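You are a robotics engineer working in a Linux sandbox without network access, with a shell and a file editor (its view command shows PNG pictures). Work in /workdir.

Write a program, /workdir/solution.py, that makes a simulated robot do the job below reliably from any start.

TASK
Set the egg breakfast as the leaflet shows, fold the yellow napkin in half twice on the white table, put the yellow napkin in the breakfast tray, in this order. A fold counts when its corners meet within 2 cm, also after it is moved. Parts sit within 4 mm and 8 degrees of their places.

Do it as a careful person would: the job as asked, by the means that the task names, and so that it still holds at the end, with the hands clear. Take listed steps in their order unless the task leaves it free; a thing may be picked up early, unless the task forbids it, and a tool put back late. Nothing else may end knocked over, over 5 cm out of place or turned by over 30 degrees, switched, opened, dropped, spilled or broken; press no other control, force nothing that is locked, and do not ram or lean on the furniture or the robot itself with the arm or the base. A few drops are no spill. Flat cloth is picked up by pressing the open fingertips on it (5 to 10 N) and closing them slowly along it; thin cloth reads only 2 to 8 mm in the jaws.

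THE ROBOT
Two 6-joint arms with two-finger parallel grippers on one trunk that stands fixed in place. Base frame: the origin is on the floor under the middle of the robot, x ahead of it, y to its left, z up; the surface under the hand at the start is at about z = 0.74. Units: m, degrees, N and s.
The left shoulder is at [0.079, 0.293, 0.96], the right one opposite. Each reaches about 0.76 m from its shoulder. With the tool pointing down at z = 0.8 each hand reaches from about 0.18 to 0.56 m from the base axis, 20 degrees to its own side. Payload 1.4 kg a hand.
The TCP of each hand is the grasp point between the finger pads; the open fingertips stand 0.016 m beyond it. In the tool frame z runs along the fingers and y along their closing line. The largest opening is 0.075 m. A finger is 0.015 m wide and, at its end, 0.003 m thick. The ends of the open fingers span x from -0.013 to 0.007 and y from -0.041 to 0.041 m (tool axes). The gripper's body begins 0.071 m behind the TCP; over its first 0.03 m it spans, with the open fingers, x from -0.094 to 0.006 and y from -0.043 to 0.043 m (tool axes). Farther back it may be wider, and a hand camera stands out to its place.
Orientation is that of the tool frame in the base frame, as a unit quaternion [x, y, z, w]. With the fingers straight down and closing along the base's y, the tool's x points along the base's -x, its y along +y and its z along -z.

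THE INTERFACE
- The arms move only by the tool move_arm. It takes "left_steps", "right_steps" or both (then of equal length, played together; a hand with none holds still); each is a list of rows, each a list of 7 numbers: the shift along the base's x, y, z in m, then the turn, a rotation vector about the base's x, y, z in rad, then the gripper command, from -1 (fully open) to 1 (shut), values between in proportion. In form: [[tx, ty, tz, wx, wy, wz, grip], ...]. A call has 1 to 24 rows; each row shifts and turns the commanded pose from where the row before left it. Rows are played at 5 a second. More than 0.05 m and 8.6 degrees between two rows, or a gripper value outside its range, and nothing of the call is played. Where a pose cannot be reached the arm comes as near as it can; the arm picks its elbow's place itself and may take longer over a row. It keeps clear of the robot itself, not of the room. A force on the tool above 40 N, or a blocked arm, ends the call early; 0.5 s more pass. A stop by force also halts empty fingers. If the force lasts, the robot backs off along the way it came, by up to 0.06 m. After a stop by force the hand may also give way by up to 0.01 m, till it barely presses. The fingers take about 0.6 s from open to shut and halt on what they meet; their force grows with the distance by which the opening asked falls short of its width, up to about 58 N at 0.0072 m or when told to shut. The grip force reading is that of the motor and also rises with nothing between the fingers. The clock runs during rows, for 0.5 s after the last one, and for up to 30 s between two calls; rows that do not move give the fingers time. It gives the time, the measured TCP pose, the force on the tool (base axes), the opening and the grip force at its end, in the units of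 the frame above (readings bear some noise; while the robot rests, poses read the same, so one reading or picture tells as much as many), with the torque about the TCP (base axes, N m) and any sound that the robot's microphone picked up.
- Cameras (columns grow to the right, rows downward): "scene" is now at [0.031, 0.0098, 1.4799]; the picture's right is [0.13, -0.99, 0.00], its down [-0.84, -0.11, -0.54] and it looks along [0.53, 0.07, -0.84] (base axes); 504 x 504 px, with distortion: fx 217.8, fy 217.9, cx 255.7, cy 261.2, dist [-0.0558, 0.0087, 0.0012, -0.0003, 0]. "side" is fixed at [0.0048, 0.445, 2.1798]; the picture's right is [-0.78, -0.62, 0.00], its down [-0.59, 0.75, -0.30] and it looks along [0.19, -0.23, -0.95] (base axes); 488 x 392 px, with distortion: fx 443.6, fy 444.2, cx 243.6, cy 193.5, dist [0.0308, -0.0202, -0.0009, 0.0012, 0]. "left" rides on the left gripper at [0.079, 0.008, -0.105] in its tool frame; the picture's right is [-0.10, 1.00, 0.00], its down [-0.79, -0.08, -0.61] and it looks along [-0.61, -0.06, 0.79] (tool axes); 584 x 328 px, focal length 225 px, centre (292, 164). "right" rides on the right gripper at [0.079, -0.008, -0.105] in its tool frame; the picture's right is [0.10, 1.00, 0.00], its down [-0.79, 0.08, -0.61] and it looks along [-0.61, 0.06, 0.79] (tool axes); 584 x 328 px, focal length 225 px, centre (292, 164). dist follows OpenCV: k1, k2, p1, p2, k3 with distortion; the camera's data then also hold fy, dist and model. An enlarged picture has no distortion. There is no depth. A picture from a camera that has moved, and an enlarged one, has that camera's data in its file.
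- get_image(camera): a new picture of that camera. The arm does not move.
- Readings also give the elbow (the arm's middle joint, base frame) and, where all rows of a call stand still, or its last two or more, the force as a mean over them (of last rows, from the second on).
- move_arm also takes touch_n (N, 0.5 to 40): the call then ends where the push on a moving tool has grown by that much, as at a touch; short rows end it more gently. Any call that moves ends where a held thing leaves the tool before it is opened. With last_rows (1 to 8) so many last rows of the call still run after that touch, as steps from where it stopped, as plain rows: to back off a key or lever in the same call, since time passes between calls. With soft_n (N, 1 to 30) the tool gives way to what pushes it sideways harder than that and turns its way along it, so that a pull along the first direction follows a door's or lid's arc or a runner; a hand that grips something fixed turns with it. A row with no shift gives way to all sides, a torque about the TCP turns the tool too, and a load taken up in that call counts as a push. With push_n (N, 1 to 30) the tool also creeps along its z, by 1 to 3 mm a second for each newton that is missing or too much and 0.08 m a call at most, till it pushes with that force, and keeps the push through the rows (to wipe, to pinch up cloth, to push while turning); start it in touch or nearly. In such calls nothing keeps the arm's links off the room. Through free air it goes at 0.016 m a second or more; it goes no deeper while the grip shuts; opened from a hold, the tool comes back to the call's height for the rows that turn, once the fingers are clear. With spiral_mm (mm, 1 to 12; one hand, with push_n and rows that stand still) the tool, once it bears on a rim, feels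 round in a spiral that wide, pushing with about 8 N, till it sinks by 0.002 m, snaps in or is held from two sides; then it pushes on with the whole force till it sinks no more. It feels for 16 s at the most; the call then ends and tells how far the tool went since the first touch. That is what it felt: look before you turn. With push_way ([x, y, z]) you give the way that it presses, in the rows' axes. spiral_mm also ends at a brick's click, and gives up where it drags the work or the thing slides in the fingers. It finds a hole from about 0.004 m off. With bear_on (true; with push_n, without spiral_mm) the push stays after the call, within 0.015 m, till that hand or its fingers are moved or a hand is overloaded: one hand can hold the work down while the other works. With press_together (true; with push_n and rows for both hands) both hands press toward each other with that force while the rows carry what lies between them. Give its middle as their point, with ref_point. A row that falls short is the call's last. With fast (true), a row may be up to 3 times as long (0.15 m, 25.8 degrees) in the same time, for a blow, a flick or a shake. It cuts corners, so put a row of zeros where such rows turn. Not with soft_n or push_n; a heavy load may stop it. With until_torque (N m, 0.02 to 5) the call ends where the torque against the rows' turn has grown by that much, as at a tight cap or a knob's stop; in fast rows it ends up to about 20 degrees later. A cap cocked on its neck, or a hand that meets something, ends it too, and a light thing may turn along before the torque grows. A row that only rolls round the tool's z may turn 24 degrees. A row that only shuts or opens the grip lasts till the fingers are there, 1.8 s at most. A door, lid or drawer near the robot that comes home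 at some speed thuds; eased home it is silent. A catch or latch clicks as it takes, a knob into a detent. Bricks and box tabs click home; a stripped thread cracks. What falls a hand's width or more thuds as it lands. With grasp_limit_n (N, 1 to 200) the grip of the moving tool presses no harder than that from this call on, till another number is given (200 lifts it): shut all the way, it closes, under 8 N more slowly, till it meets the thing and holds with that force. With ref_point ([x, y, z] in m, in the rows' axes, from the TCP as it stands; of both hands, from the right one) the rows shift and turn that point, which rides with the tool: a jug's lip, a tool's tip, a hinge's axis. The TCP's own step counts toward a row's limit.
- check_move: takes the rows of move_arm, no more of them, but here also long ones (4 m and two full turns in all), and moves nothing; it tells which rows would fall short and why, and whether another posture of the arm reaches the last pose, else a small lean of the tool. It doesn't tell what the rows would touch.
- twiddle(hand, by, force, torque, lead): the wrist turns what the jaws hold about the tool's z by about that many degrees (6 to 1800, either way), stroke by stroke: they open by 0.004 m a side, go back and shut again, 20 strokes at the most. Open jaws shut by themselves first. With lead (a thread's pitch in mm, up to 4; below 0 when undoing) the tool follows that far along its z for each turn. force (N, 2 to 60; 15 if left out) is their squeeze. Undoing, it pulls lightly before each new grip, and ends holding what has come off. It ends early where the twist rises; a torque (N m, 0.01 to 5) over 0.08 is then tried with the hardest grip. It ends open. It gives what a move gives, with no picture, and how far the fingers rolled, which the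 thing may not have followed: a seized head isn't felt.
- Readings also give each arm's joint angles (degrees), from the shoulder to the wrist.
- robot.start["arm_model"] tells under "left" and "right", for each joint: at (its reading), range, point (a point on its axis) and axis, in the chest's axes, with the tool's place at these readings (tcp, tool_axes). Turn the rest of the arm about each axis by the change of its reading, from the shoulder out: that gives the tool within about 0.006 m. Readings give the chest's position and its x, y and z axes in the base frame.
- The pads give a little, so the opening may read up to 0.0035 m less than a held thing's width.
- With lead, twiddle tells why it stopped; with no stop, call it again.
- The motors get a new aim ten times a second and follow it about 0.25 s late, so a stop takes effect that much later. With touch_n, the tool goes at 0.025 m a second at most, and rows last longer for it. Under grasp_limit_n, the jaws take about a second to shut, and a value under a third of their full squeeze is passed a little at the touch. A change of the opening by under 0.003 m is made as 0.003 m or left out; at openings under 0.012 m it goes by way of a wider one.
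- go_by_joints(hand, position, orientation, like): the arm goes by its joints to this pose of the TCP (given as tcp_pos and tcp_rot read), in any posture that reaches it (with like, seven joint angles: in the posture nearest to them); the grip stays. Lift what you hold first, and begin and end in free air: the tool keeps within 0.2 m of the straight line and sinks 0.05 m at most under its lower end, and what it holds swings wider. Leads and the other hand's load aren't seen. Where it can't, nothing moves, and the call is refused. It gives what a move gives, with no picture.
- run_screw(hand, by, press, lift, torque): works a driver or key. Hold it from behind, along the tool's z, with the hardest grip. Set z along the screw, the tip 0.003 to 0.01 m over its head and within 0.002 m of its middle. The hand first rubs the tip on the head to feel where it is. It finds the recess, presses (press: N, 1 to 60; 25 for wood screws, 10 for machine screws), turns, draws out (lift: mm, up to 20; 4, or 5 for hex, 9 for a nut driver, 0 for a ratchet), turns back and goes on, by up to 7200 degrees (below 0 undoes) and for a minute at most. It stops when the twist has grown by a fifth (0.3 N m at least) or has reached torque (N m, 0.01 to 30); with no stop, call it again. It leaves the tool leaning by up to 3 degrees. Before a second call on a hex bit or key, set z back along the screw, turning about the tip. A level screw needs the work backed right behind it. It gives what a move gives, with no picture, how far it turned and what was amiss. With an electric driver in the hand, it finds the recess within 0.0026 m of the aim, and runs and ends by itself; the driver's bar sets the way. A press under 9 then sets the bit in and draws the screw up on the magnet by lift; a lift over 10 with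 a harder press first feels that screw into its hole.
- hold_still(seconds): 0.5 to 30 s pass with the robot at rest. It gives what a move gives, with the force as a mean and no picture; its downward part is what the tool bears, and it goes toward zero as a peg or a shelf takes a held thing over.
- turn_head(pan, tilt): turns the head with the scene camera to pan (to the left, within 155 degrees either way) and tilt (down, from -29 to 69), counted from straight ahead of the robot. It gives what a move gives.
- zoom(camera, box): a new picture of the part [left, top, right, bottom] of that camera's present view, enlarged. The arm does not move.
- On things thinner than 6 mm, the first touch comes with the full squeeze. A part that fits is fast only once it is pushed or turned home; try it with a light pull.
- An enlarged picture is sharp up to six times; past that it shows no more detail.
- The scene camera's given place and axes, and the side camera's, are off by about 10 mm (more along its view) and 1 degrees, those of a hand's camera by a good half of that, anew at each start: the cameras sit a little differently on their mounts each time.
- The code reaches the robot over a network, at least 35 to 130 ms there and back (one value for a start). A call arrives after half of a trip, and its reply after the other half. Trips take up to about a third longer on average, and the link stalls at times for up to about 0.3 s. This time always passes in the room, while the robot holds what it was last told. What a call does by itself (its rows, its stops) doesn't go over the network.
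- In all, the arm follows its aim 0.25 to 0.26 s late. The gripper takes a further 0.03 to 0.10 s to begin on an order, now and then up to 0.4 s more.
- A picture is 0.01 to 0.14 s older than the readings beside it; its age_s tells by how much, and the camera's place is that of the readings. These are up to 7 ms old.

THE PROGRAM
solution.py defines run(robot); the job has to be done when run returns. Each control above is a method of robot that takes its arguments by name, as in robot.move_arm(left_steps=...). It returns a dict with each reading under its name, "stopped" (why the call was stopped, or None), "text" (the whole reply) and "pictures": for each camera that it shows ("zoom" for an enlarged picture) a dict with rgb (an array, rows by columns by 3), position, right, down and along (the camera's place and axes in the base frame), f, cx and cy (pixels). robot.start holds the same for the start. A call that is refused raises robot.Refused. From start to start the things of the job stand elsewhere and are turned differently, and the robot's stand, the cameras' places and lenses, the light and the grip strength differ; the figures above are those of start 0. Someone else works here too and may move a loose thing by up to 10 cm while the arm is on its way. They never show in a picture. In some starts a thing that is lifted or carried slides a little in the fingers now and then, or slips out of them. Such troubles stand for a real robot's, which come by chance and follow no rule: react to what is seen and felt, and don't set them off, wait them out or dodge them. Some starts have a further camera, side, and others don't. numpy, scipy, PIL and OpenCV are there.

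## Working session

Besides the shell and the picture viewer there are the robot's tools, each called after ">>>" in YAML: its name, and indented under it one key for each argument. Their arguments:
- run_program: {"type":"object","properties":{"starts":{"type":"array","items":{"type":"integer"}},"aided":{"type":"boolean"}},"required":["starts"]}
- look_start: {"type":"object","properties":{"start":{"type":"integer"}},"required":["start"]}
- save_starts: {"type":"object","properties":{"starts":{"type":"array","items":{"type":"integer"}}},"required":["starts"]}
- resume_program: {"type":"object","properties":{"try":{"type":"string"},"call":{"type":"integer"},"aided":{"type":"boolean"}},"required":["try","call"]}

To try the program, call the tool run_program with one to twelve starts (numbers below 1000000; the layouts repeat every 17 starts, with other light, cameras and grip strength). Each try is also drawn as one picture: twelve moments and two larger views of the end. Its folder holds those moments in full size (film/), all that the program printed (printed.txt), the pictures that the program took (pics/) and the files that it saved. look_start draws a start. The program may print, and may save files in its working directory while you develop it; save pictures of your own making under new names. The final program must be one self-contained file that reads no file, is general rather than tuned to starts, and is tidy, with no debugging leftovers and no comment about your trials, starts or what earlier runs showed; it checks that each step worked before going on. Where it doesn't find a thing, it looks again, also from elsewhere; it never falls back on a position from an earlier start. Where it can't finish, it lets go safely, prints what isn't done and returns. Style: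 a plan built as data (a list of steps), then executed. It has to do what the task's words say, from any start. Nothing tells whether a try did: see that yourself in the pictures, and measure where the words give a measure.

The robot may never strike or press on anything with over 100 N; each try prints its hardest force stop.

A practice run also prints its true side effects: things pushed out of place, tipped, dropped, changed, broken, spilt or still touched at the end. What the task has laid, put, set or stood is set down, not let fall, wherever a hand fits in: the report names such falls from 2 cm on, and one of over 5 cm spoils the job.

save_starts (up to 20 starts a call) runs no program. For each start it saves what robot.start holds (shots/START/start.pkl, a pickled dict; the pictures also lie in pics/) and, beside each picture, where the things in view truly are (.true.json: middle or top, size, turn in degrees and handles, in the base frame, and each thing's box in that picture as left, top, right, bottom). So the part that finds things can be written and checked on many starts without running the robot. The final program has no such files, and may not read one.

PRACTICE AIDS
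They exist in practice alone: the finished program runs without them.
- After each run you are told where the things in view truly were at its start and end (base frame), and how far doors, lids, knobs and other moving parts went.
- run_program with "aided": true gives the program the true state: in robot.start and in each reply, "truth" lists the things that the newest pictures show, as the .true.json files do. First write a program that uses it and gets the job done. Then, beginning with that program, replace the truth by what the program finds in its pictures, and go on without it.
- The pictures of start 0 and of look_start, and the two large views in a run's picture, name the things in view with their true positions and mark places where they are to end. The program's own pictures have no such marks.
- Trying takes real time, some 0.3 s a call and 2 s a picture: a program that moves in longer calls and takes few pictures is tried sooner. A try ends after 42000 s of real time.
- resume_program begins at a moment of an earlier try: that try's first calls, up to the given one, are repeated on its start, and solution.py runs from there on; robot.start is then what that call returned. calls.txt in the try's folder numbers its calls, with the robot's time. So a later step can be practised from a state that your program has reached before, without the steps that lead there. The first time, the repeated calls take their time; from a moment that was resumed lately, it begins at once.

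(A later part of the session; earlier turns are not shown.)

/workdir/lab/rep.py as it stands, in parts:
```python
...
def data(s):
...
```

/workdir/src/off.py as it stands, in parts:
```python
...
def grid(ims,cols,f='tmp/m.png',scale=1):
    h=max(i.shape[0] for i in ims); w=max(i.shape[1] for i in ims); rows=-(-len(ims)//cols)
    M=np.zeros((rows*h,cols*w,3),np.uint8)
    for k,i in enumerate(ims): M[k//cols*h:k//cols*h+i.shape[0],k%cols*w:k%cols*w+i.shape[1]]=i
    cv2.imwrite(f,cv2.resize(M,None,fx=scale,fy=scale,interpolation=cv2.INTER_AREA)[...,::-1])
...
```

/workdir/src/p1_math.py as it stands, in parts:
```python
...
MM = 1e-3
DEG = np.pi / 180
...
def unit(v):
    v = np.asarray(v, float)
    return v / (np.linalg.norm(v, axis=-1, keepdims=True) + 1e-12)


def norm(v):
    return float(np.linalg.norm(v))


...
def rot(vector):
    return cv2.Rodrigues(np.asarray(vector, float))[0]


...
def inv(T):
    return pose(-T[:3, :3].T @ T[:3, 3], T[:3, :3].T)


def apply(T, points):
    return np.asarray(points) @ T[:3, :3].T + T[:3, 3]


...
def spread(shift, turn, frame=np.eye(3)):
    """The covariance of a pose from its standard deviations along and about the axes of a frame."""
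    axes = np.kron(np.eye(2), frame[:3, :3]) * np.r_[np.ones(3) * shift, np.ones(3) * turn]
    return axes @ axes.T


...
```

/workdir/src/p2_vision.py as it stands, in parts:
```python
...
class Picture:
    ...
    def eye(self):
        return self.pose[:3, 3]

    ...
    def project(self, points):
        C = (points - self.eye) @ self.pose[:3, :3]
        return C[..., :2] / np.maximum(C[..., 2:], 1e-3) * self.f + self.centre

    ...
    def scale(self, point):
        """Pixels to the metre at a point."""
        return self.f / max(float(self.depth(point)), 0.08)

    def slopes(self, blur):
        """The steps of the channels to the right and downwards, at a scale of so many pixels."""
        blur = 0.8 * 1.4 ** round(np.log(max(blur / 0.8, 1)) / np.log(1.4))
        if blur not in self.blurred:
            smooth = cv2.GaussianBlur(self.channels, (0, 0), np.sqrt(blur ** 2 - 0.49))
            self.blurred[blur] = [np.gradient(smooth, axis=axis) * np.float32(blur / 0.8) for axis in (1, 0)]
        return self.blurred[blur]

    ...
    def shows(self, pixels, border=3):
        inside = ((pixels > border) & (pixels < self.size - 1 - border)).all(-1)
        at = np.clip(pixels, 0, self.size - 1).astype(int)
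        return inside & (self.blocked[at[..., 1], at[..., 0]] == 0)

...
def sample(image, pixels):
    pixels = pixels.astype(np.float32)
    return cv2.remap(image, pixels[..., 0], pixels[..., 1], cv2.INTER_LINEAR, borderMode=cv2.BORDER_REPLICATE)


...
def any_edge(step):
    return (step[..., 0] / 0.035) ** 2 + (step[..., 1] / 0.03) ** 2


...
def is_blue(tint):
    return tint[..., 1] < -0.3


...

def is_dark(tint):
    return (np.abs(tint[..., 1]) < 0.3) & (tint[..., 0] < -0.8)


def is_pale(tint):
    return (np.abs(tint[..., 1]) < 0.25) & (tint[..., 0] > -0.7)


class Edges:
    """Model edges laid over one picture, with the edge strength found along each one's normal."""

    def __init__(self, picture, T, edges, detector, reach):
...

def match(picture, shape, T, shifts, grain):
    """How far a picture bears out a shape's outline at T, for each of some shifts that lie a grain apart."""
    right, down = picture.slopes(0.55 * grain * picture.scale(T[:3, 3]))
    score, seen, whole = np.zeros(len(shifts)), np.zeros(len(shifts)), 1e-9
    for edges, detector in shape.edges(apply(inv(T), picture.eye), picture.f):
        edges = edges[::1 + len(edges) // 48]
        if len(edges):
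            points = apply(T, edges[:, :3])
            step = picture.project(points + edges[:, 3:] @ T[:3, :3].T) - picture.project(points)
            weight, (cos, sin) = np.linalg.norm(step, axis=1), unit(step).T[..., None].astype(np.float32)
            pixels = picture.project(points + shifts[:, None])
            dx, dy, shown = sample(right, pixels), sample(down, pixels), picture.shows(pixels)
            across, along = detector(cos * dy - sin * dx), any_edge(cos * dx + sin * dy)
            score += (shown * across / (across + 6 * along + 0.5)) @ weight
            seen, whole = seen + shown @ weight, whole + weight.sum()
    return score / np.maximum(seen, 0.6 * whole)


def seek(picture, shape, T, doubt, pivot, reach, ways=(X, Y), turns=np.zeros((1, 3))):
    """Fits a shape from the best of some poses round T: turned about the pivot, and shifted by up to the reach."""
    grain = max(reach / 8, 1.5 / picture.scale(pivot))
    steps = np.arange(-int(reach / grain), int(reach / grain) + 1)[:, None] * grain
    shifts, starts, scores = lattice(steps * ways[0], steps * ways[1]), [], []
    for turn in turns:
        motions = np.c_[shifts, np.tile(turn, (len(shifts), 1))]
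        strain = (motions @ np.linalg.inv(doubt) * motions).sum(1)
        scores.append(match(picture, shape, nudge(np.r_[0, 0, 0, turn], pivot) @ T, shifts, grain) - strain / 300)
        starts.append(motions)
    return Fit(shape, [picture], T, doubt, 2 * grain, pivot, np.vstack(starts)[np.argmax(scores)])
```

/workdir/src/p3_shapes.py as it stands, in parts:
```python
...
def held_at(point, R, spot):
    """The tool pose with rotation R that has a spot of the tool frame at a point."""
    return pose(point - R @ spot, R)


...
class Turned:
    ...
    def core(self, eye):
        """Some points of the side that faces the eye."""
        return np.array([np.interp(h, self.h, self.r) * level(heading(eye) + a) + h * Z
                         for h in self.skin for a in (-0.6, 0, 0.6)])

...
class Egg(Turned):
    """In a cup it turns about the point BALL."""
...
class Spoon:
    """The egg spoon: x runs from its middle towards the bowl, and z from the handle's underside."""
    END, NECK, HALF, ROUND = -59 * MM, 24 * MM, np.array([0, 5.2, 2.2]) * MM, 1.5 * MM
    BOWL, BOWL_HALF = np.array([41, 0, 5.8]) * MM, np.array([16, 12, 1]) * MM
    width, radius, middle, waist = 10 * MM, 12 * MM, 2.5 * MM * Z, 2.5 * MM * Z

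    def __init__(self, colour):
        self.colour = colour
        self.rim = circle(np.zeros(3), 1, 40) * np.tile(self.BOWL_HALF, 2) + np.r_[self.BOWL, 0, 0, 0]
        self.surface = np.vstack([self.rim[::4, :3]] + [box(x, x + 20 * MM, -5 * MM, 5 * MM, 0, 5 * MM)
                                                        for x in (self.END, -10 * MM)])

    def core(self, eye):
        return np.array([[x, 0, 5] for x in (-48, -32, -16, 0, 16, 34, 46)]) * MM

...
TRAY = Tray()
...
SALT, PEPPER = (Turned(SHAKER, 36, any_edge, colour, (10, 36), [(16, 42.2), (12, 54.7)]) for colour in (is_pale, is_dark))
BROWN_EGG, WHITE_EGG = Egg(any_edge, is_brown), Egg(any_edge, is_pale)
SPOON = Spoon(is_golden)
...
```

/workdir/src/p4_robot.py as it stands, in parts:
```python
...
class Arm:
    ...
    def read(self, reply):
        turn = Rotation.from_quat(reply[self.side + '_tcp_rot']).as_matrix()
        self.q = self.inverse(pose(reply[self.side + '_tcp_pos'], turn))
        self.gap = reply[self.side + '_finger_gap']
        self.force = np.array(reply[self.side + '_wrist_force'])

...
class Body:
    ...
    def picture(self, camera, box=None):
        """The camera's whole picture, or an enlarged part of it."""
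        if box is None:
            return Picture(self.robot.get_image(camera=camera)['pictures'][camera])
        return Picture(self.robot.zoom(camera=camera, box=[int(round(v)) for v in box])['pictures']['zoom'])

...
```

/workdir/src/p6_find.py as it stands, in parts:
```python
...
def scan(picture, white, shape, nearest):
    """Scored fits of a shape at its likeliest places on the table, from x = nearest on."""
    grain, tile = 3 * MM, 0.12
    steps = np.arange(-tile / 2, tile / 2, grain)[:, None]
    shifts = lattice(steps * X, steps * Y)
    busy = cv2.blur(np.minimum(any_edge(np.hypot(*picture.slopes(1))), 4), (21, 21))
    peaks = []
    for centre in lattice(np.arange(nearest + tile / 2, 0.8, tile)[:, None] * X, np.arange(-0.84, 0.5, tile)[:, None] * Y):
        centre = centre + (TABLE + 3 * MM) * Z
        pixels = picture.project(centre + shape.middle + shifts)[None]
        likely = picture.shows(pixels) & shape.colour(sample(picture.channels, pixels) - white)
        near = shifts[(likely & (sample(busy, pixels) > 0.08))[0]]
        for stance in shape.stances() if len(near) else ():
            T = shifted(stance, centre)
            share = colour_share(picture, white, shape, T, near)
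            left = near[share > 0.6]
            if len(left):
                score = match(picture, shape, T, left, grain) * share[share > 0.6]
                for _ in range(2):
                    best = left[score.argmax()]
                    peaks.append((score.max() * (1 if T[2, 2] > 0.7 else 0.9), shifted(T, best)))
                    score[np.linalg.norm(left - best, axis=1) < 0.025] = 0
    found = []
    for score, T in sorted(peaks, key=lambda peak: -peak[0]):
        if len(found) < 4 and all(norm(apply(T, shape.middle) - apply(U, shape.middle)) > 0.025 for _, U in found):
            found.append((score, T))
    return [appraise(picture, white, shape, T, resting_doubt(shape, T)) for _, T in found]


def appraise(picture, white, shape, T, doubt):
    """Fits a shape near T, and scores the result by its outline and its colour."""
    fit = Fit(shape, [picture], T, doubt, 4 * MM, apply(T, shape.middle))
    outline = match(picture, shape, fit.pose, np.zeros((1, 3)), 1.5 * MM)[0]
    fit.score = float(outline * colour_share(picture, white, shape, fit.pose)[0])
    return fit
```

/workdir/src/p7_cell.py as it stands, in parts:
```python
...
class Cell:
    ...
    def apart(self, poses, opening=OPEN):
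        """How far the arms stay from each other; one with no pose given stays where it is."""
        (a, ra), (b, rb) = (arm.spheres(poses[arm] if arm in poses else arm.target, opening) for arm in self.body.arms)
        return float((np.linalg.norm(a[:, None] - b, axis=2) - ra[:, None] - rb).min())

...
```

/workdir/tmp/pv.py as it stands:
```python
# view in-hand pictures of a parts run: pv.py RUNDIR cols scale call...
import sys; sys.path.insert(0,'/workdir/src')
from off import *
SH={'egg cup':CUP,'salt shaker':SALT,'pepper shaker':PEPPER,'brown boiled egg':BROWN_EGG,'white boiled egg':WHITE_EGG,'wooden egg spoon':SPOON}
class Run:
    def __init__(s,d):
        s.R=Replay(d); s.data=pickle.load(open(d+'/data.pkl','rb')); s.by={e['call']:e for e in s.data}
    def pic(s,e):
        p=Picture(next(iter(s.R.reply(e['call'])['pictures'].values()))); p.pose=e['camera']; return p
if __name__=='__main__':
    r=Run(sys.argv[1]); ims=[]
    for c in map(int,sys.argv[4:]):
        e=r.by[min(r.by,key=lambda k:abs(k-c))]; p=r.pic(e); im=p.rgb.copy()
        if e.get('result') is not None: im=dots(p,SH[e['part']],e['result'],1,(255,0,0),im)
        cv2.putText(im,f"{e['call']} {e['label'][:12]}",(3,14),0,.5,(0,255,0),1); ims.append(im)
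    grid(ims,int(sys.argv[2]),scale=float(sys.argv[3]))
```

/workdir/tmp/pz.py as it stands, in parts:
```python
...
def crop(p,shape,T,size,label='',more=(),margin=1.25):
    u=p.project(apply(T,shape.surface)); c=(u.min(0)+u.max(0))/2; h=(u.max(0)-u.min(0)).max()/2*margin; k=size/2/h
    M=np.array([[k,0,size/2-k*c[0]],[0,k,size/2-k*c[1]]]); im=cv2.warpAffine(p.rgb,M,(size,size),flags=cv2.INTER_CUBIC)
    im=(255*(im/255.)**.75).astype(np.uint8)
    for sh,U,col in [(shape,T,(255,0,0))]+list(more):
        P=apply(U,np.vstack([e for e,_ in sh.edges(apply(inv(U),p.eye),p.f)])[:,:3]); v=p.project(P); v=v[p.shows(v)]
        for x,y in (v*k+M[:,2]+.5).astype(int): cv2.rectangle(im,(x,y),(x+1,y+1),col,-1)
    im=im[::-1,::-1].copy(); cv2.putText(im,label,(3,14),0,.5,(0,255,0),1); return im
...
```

View /workdir/tmp/m.png

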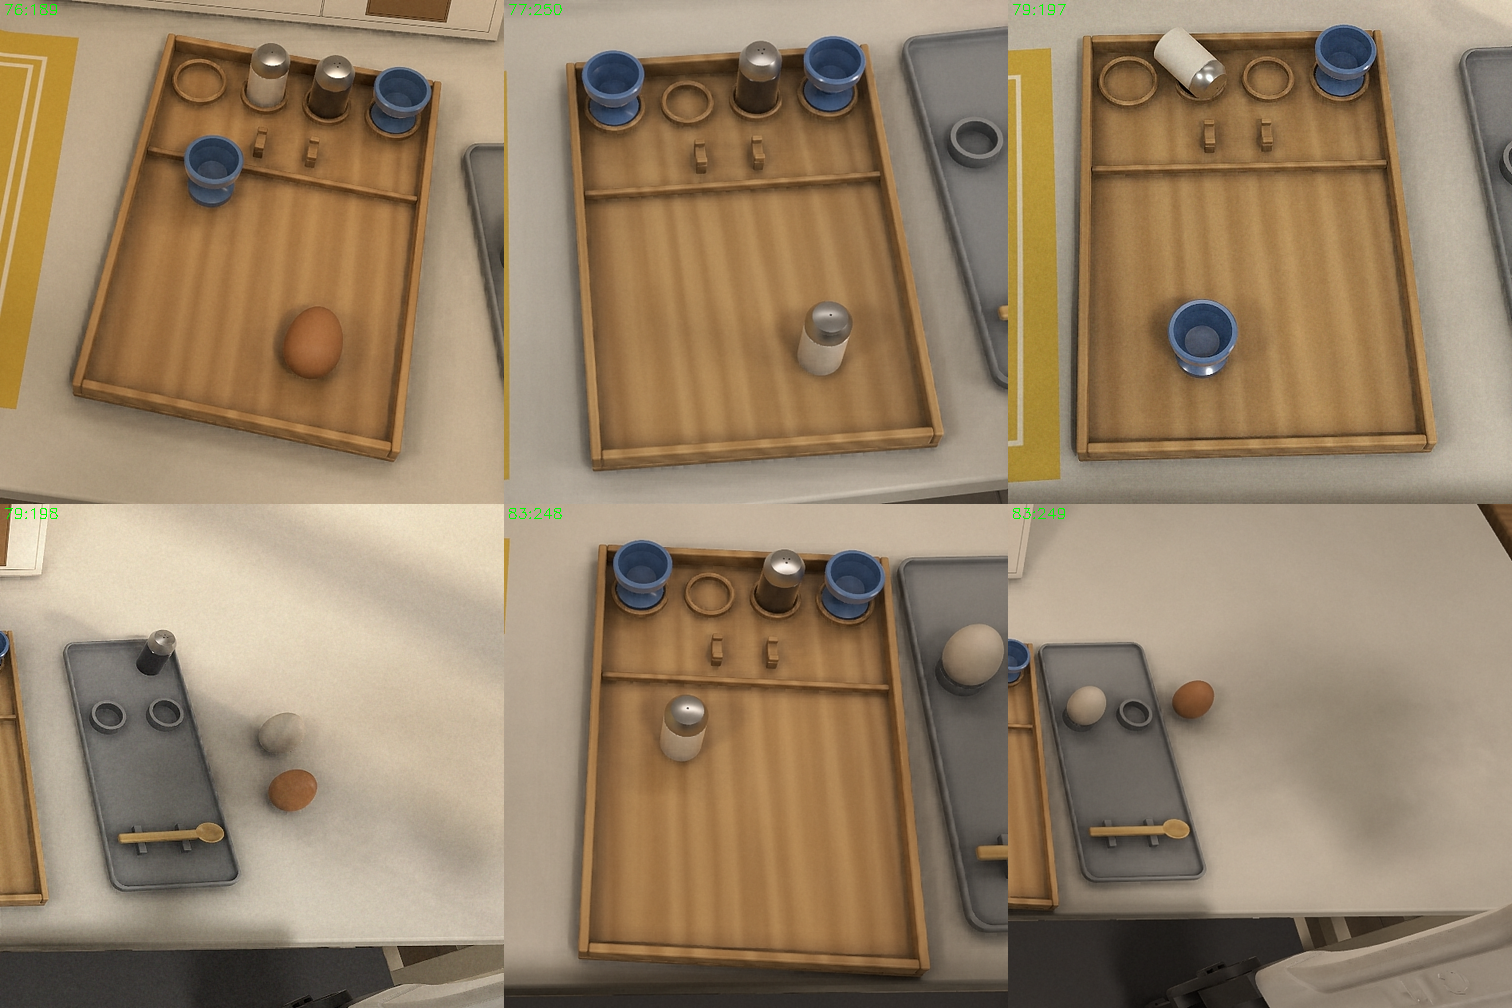

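```bash
cd /workdir && python3 - <<'P'
s=open('src/p3_shapes.py').read()
s=s.replace("END, NECK, HALF, ROUND = -59 * MM, 24 * MM, np.array([0, 5.2, 2.2]) * MM, 1.5 * MM","END, NECK, HALF, ROUND = -56.5 * MM, 24.4 * MM, np.array([0, 5.05, 2.15]) * MM, 1.5 * MM")
s=s.replace("BOWL, BOWL_HALF = np.array([41, 0, 5.8]) * MM, np.array([16, 12, 1]) * MM","BOWL, BOWL_HALF = np.array([40.9, 0, 5.7]) * MM, np.array([15.6, 11.7, 1]) * MM")
open('src/p3_shapes.py','w').write(s)
P
cat > tmp/sv.py <<'P'
import sys; sys.path.insert(0,'tmp'); sys.path.insert(0,'src')
from pv import *
def cases(s):
    r=Run(f'runs/025_start{s}'); es=[e for e in r.data if e['label']=='survey' and not e['hand']]; white=r.pic(r.data[0]).white()
    pairs=[(a,b) for a,b in zip(es,es[1:]) if b['call']==a['call']+1 and r.pic(a).f>r.pic(b).f*.8 and r.pic(b).project(b['tray'][:3,3])[0]<100]
    for a,b in [pairs[0]]+pairs[2:][-2:]:
        p,q=r.pic(a),r.pic(b); p.pose=q.pose; yield s,a['call'],[p,q],white,b
if __name__=='__main__':
  for s in map(int,sys.argv[1:]):
    for s,call,pics,white,e in cases(s):
        out=[]; t0=time.time()
        for name,sh in SH.items():
            ts=[np.array(t['centre']) for t in e['truth'][name]]; F=[f for p in pics for f in scan(p,p.white() if p is pics[-1] else white,sh,e['tray'][0,3]-.2)]
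            d=[[norm(apply(f.pose,sh.middle)-t) for t in ts] for f in F]
            good=[max([f.score for f,x in zip(F,d) if x[k]<.025]+[0]) for k in range(len(ts))]; bad=max([(f.score,tuple(apply(f.pose,sh.middle))) for f,x in zip(F,d) if min(x)>=.025]+[(0,(0,0,0))])
            what=min(((norm(np.array(t['centre'])-bad[1]),n) for n in SH for t in e['truth'][n]))
            out.append(f"{name.split()[0][:3]} {'/'.join('%.0f'%(100*g) for g in good)}:{100*bad[0]:.0f}{what[1][:3] if what[0]<.03 else ''}{'!' if min(good)<max(bad[0],.35) else ''}")
        print(s,call,'  '.join(out),'%.0fs'%(time.time()-t0),flush=True)
P
(python3 tmp/sv.py 68 69 70 72 76 77 > tmp/o0.txt & python3 tmp/sv.py 78 79 81 82 83 84 > tmp/o1.txt; wait); cat tmp/o0.txt tmp/o1.txt
```

```text
68 6 egg 91/92:29egg  sal 76:69  pep 73:20sal  bro 96:45  whi 93:65pep  woo 94:72 12s
68 236 egg 42/59:0  sal 0:68!  pep 51:19  bro 96:10  whi 0:84egg!  woo 83:61 10s
68 268 egg 42/59:28  sal 0:71!  pep 48:14  bro 96:13  whi 0:84egg!  woo 87:63 10s
69 6 egg 92/92:36egg  sal 72:65  pep 69:22  bro 90:19  whi 66:60pep  woo 96:85 9s
69 173 egg 37/29:13!  sal 0:67!  pep 0:19!  bro 0:92egg!  whi 0:80egg!  woo 91:56 7s
69 175 egg 39/29:13!  sal 0:67!  pep 0:19!  bro 0:92egg!  whi 0:81egg!  woo 91:58 9s
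70 6 egg 92/92:33  sal 76:55whi  pep 67:30  bro 90:32  whi 95:48sal  woo 95:63 13s
70 151 egg 74/67:37  sal 75:54  pep 0:22!  bro 90:30  whi 94:53sal  woo 95:66 10s
72 6 egg 90/90:25egg  sal 72:55pep  pep 74:13  bro 95:19bro  whi 91:63pep  woo 95:60 11s
72 175 egg 59/22:35!  sal 0:65sal!  pep 0:19whi!  bro 95:15  whi 90:55  woo 95:71 13s
72 182 egg 56/28:40!  sal 0:67sal!  pep 0:20whi!  bro 95:21  whi 90:55pep  woo 96:71 13s
76 6 egg 92/90:31  sal 73:68  pep 72:21sal  bro 79:4bro  whi 90:50  woo 96:65 11s
76 115 egg 58/88:31  sal 73:67  pep 72:24  bro 89:23bro  whi 92:52  woo 97:65 11s
76 189 egg 45/16:30egg!  sal 0:69!  pep 0:17!  bro 70:17  whi 90:52  woo 96:66 11s
77 6 egg 87/91:31  sal 73:61  pep 72:28  bro 95:17  whi 38:55sal!  woo 96:57 12s
77 159 egg 67/76:42egg  sal 0:64!  pep 69:23  bro 94:16  whi 37:51!  woo 95:56 12s
77 250 egg 68/60:22  sal 0:61!  pep 0:29!  bro 94:15  whi 36:62pep!  woo 96:54 13s
78 5 egg 90/93:35egg  sal 78:56  pep 71:26pep  bro 94:30  whi 73:55sal  woo 96:63 11s
78 149 egg 68/67:42egg  sal 0:59!  pep 0:18!  bro 94:27bro  whi 82:49sal  woo 96:71 10s
78 221 egg 86/67:27  sal 0:57!  pep 0:13!  bro 85:16  whi 82:63pep  woo 96:71 12s
79 6 egg 90/91:30  sal 69:68  pep 66:43  bro 94:6  whi 36:49!  woo 95:66 12s
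79 195 egg 47/82:41egg  sal 0:67!  pep 70:39  bro 95:13  whi 48:56!  woo 95:67 13s
79 197 egg 47/74:35egg  sal 0:67!  pep 70:39  bro 95:13  whi 46:53!  woo 96:67 9s
81 6 egg 92/92:33egg  sal 76:67  pep 71:29  bro 96:7  whi 96:60sal  woo 96:90 12s
81 114 egg 24/31:14!  sal 76:73  pep 72:23  bro 96:20bro  whi 95:57  woo 96:90 10s
81 216 egg 50/23:29egg!  sal 75:72  pep 73:25  bro 96:13bro  whi 96:53  woo 96:88 12s
82 6 egg 61/90:24  sal 72:75!  pep 71:24  bro 81:25woo  whi 41:54pep!  woo 95:58 12s
82 214 egg 54/46:35  sal 52:72!  pep 0:16woo!  bro 80:31woo  whi 37:53!  woo 95:63 11s
82 278 egg 0/46:23!  sal 52:74!  pep 0:12!  bro 83:14bro  whi 0:90egg!  woo 85:60 12s
83 6 egg 91/92:22  sal 72:54whi  pep 71:27  bro 95:18  whi 94:54  woo 95:63 11s
83 157 egg 84/37:30  sal 75:52whi  pep 72:28  bro 94:16  whi 91:59pep  woo 96:71 11s
83 248 egg 49/30:0!  sal 85:53  pep 0:63!  bro 95:21  whi 92:58pep  woo 95:67 12s
84 6 egg 88/89:29  sal 73:49whi  pep 70:34sal  bro 88:25bro  whi 90:49sal  woo 95:69 12s
84 289 egg 40/67:31  sal 0:53!  pep 0:32!  bro 73:19bro  whi 0:71egg!  woo 93:70 12s
84 291 egg 32/60:13!  sal 0:52!  pep 0:32!  bro 78:22  whi 0:68egg!  woo 93:69 14s
```

```bash
cd /workdir && cat > tmp/sv2.py <<'P'
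from sv import *
from pz import crop
import collections
T_=collections.defaultdict(list); ims=[]
for s in (68,69,70,72,76,77,78,79,81,82,83,84):
  for n,(s,call,pics,white,e) in enumerate(cases(s)):
    for name,sh in SH.items():
        for t in e['truth'][name]:
            T=held_at(np.array(t['centre']),rot(t['yaw']*DEG*Z)@rot(t['tilt']*DEG*Y),sh.middle)
            if t['tilt']>20: continue
            p=min(pics,key=lambda p:np.abs(p.project(T[:3,3])/p.size-.5).max()); f=seek(p,sh,T,spread(6*MM,DEG),T[:3,3],12*MM)
            u=p.project(apply(f.pose,sh.core(apply(inv(f.pose),p.eye)))); v=sample(p.channels,u[None])[0]-(p.white() if p is pics[-1] else white)
            inside=(np.abs(apply(inv(e['tray']),t['centre'])[:2])<TRAY.HALF).all()
            if inside or n==0: T_[name,inside].append(np.r_[np.median(v,0),match(p,sh,f.pose,np.zeros((1,3)),1.5*MM)[0]])
    if n==0 and s in (68,69,76,79,81,82):
        for sh in (SALT,WHITE_EGG,SPOON):
            ts=[np.array(t['centre']) for n_ in SH if SH[n_] is sh for t in e['truth'][n_]]
            F=[(f.score,k,f.pose) for k,p in enumerate(pics) for f in scan(p,p.white() if p is pics[-1] else white,sh,e['tray'][0,3]-.2) if norm(apply(f.pose,sh.middle)-ts[0])>.025]
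            b=max(F,key=lambda x:x[0]); ims.append(crop(pics[b[1]],sh,b[2],200,f'{s} {b[0]:.2f}',margin=2)[::-1,::-1])
for k in sorted(T_):
    A=np.array(T_[k]); print(k,len(A),' | '.join(str(np.percentile(A[:,i],[3,25,50,75,97]).round(2)) for i in range(4)))
grid([ims[i+3*j] for i in range(3) for j in range(6)],6)
P
cd tmp && sed -i "s#sys.path.insert(0,'tmp'); sys.path.insert(0,'src')#sys.path.insert(0,'/workdir/tmp'); sys.path.insert(0,'/workdir/src')#" sv.py && cd .. && python3 tmp/sv2.py
```

```text
('brown boiled egg', False) 10 [-0.77 -0.64 -0.62 -0.59 -0.46] | [0.57 0.6  0.61 0.63 0.64] | [0.28 0.29 0.3  0.31 0.32] | [0.88 0.91 0.95 0.95 0.97]
('brown boiled egg', True) 2 [-0.59 -0.59 -0.59 -0.59 -0.59] | [0.68 0.68 0.68 0.69 0.69] | [0.33 0.33 0.33 0.33 0.33] | [0.87 0.87 0.87 0.87 0.87]
('egg cup', False) 24 [-1.02 -0.81 -0.72 -0.63 -0.56] | [-0.56 -0.52 -0.48 -0.46 -0.39] | [-0.24 -0.21 -0.2  -0.19 -0.15] | [0.84 0.89 0.91 0.92 0.93]
('egg cup', True) 44 [-0.93 -0.82 -0.76 -0.68 -0.61] | [-0.39 -0.34 -0.3  -0.27 -0.19] | [-0.14 -0.11 -0.09 -0.07 -0.03] | [0.5  0.88 0.91 0.92 0.94]
('pepper shaker', False) 12 [-1.39 -1.31 -1.29 -1.27 -1.24] | [-0.13 -0.11 -0.1  -0.1  -0.1 ] | [-0.05 -0.04 -0.03 -0.03 -0.03] | [0.67 0.7  0.72 0.73 0.74]
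('pepper shaker', True) 14 [-1.41 -1.37 -1.35 -1.25 -1.19] | [0.35 0.39 0.41 0.43 0.49] | [0.17 0.18 0.19 0.19 0.2 ] | [0.68 0.72 0.74 0.78 0.81]
('salt shaker', False) 12 [-0.38 -0.3  -0.26 -0.23 -0.19] | [-0.04 -0.01 -0.    0.01  0.02] | [-0.02 -0.01 -0.   -0.    0.  ] | [0.7  0.72 0.73 0.75 0.78]
('salt shaker', True) 16 [-0.54 -0.39 -0.35 -0.31 -0.24] | [0.09 0.1  0.11 0.14 0.19] | [0.05 0.05 0.05 0.07 0.09] | [0.7  0.74 0.76 0.79 0.85]
('white boiled egg', False) 12 [-0.4  -0.22 -0.16 -0.11 -0.05] | [0.04 0.05 0.07 0.09 0.09] | [0.01 0.02 0.03 0.04 0.04] | [0.44 0.62 0.89 0.91 0.93]
('white boiled egg', True) 7 [-0.3  -0.22 -0.21 -0.18 -0.15] | [0.07 0.09 0.09 0.09 0.1 ] | [0.03 0.04 0.04 0.05 0.05] | [0.65 0.74 0.82 0.82 0.91]
('wooden egg spoon', False) 12 [-0.42 -0.29 -0.24 -0.22 -0.16] | [0.47 0.48 0.49 0.49 0.51] | [0.14 0.14 0.15 0.15 0.16] | [0.93 0.93 0.94 0.94 0.95]
('wooden egg spoon', True) 7 [-0.36 -0.34 -0.3  -0.28 -0.24] | [0.45 0.46 0.5  0.51 0.51] | [0.14 0.14 0.16 0.16 0.16] | [0.84 0.87 0.9  0.92 0.93]
```

View /workdir/tmp/m.png

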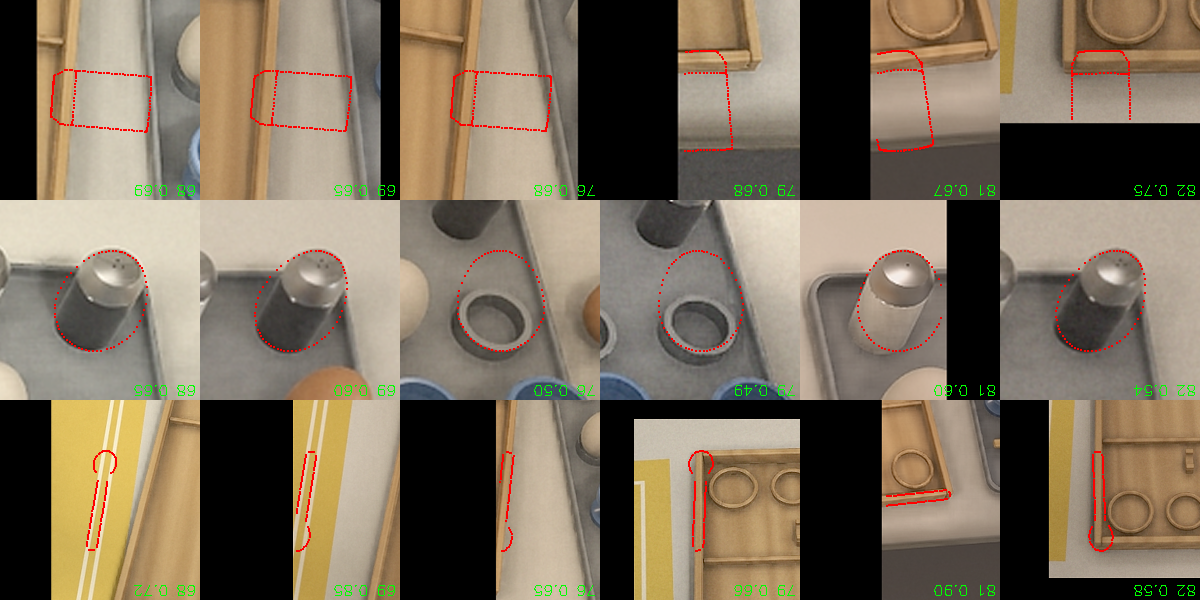

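```bash
cd /workdir && python3 - <<'P'
s=open('src/p2_vision.py').read()
old=s[s.index("def match("):s.index("def seek(")]
new='''def match(picture, shape, T, shifts, grain, sides=1):
    """How far a picture bears out a shape's outline at T, for each of some shifts that lie a grain apart.

    The outline is divided into `sides` by its direction, and the weakest of them count most.
    """
    right, down = picture.slopes(0.55 * grain * picture.scale(T[:3, 3]))
    score, seen, whole = np.zeros((len(shifts), sides)), np.zeros((len(shifts), sides)), np.full(sides, 1e-9)
    for edges, detector in shape.edges(apply(inv(T), picture.eye), picture.f):
        edges = edges[::1 + len(edges) // 48]
        if len(edges):
            points = apply(T, edges[:, :3])
            step = picture.project(points + edges[:, 3:] @ T[:3, :3].T) - picture.project(points)
            side = (np.arctan2(step[:, 1], step[:, 0]) / (2 * np.pi) * sides % sides).astype(int) % sides
            weight = np.linalg.norm(step, axis=1)[:, None] * np.eye(sides)[side]
            cos, sin = unit(step).T[..., None].astype(np.float32)
            pixels = picture.project(points + shifts[:, None])
            dx, dy, shown = sample(right, pixels), sample(down, pixels), picture.shows(pixels)
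            across, along = detector(cos * dy - sin * dx), any_edge(cos * dx + sin * dy)
            score += (shown * across / (across + 6 * along + 0.5)) @ weight
            seen, whole = seen + shown @ weight, whole + weight.sum(0)
    shares = np.sqrt(whole) / np.sqrt(whole).sum()
    return 1 / (1 / (score / np.maximum(seen, (0.6 if sides == 1 else 0.9) * whole) + 0.1) @ shares) - 0.1


'''
s=s.replace(old,new)
s=s.replace('''def is_dark(tint):
    return (np.abs(tint[..., 1]) < 0.3) & (tint[..., 0] < -0.8)


def is_pale(tint):
    return (np.abs(tint[..., 1]) < 0.25) & (tint[..., 0] > -0.7)
''','''def is_dark(tint):
    return (np.abs(tint[..., 1] - 0.15) < 0.45) & (tint[..., 0] < -0.9)


def is_pale(tint):
    return (np.abs(tint[..., 1] - 0.08) < 0.18) & (tint[..., 0] > -0.7)


def is_ivory(tint):
    return (np.abs(tint[..., 1] - 0.1) < 0.12) & (tint[..., 0] > -0.65)
''').replace("return tint[..., 1] < -0.3","return tint[..., 1] < -0.2")
open('src/p2_vision.py','w').write(s)
s=open('src/p3_shapes.py').read()
s=s.replace("Egg(any_edge, is_pale)","Egg(any_edge, is_ivory)")
open('src/p3_shapes.py','w').write(s)
s=open('src/p6_find.py').read()
s=s.replace("score = match(picture, shape, T, left, grain) * share","score = match(picture, shape, T, left, grain, 6) * share").replace("len(found) < 4","len(found) < 6")
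s=s.replace("1.5 * MM)[0]","1.5 * MM, 6)[0]")
open('src/p6_find.py','w').write(s)
P
(python3 tmp/sv.py 68 69 70 72 76 77 > tmp/o0.txt & python3 tmp/sv.py 78 79 81 82 83 84 > tmp/o1.txt; wait); cat tmp/o0.txt tmp/o1.txt
```

```text
68 6 egg 91/92:22egg  sal 76:58pep  pep 73:16  bro 95:29  whi 93:43pep  woo 94:32 14s
68 236 egg 21/88:30!  sal 43:47!  pep 37:27  bro 96:9  whi 0:83egg!  woo 82:30 12s
68 268 egg 20/87:23!  sal 66:47egg  pep 47:35pep  bro 96:13  whi 0:84egg!  woo 83:29 12s
69 6 egg 92/92:34egg  sal 71:55  pep 68:12  bro 90:12  whi 62:36sal  woo 95:31 12s
69 173 egg 28/22:19!  sal 37:53!  pep 69:24sal  bro 0:92egg!  whi 0:78egg!  woo 92:28 11s
69 175 egg 30/24:9!  sal 41:53!  pep 69:30egg  bro 0:91egg!  whi 0:79egg!  woo 91:30 12s
70 6 egg 92/92:35  sal 76:52whi  pep 67:30pep  bro 90:20  whi 93:32sal  woo 93:24 16s
70 151 egg 88/89:28  sal 74:52whi  pep 33:17sal!  bro 90:20  whi 94:42sal  woo 95:28 14s
72 6 egg 90/89:21  sal 72:55whi  pep 75:11  bro 95:15bro  whi 90:34sal  woo 95:30 16s
72 175 egg 52/73:37  sal 60:52whi  pep 72:18pep  bro 95:11  whi 90:45sal  woo 95:36 15s
72 182 egg 49/73:25  sal 0:62sal!  pep 23:15!  bro 95:14  whi 89:37sal  woo 95:33 16s
76 6 egg 92/89:30  sal 72:53whi  pep 72:19  bro 79:1  whi 90:30sal  woo 95:27 11s
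76 115 egg 83/63:29  sal 72:52whi  pep 74:15  bro 88:15bro  whi 92:36sal  woo 97:38 12s
76 189 egg 82/63:34egg  sal 74:51whi  pep 77:26egg  bro 67:18  whi 90:27pep  woo 95:31 13s
77 6 egg 87/91:39  sal 74:51pep  pep 71:11  bro 94:13  whi 48:28sal  woo 95:30 15s
77 159 egg 89/91:26  sal 82:48pep  pep 68:16  bro 94:15  whi 43:29sal  woo 95:34 12s
77 250 egg 82/89:42egg  sal 85:45  pep 71:18  bro 94:14  whi 44:29sal  woo 95:36 11s
78 5 egg 90/93:28  sal 77:54  pep 71:19pep  bro 94:28  whi 71:33sal  woo 96:34 15s
78 149 egg 91/90:29egg  sal 78:54whi  pep 37:19sal  bro 94:16  whi 80:32sal  woo 95:34 13s
78 221 egg 90/90:39egg  sal 76:51whi  pep 70:27pep  bro 85:15  whi 80:40egg  woo 95:34 14s
79 6 egg 90/91:28  sal 69:42  pep 65:26  bro 94:8bro  whi 40:34pep  woo 95:30 13s
79 195 egg 47/82:37egg  sal 49:49pep  pep 71:30  bro 95:10bro  whi 40:33pep  woo 94:34 14s
79 197 egg 55/81:36egg  sal 50:47pep  pep 70:29  bro 95:10  whi 37:31pep  woo 95:35 15s
81 6 egg 91/92:35egg  sal 76:52whi  pep 70:9pep  bro 96:6bro  whi 92:29sal  woo 95:48 16s
81 114 egg 40/55:10  sal 76:51whi  pep 73:10  bro 96:9  whi 93:31pep  woo 95:47 13s
81 216 egg 70/45:18egg  sal 75:52  pep 73:17pep  bro 96:8bro  whi 92:43pep  woo 95:48 14s
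82 6 egg 73/90:23  sal 72:55pep  pep 71:21woo  bro 90:18woo  whi 44:28pep  woo 94:34 13s
82 214 egg 62/77:31  sal 52:56!  pep 77:17egg  bro 75:27woo  whi 36:21  woo 95:36 14s
82 278 egg 0/76:16!  sal 53:57!  pep 77:15egg  bro 82:12bro  whi 0:89egg!  woo 82:37 10s
83 6 egg 91/91:24egg  sal 72:53whi  pep 71:16  bro 95:13  whi 84:37sal  woo 95:33 11s
83 157 egg 74/90:35  sal 81:52whi  pep 72:18  bro 94:14  whi 89:42pep  woo 95:35 10s
83 248 egg 83/83:32  sal 84:49whi  pep 71:17  bro 94:16  whi 88:44pep  woo 94:33 13s
84 6 egg 87/88:29  sal 73:49whi  pep 67:26  bro 88:21  whi 90:26pep  woo 94:31 11s
84 289 egg 27/89:32egg!  sal 34:45!  pep 68:24  bro 73:16  whi 0:57egg!  woo 93:35 11s
84 291 egg 24/88:29egg!  sal 74:49  pep 70:26  bro 78:23  whi 0:54egg!  woo 94:30 13s
```

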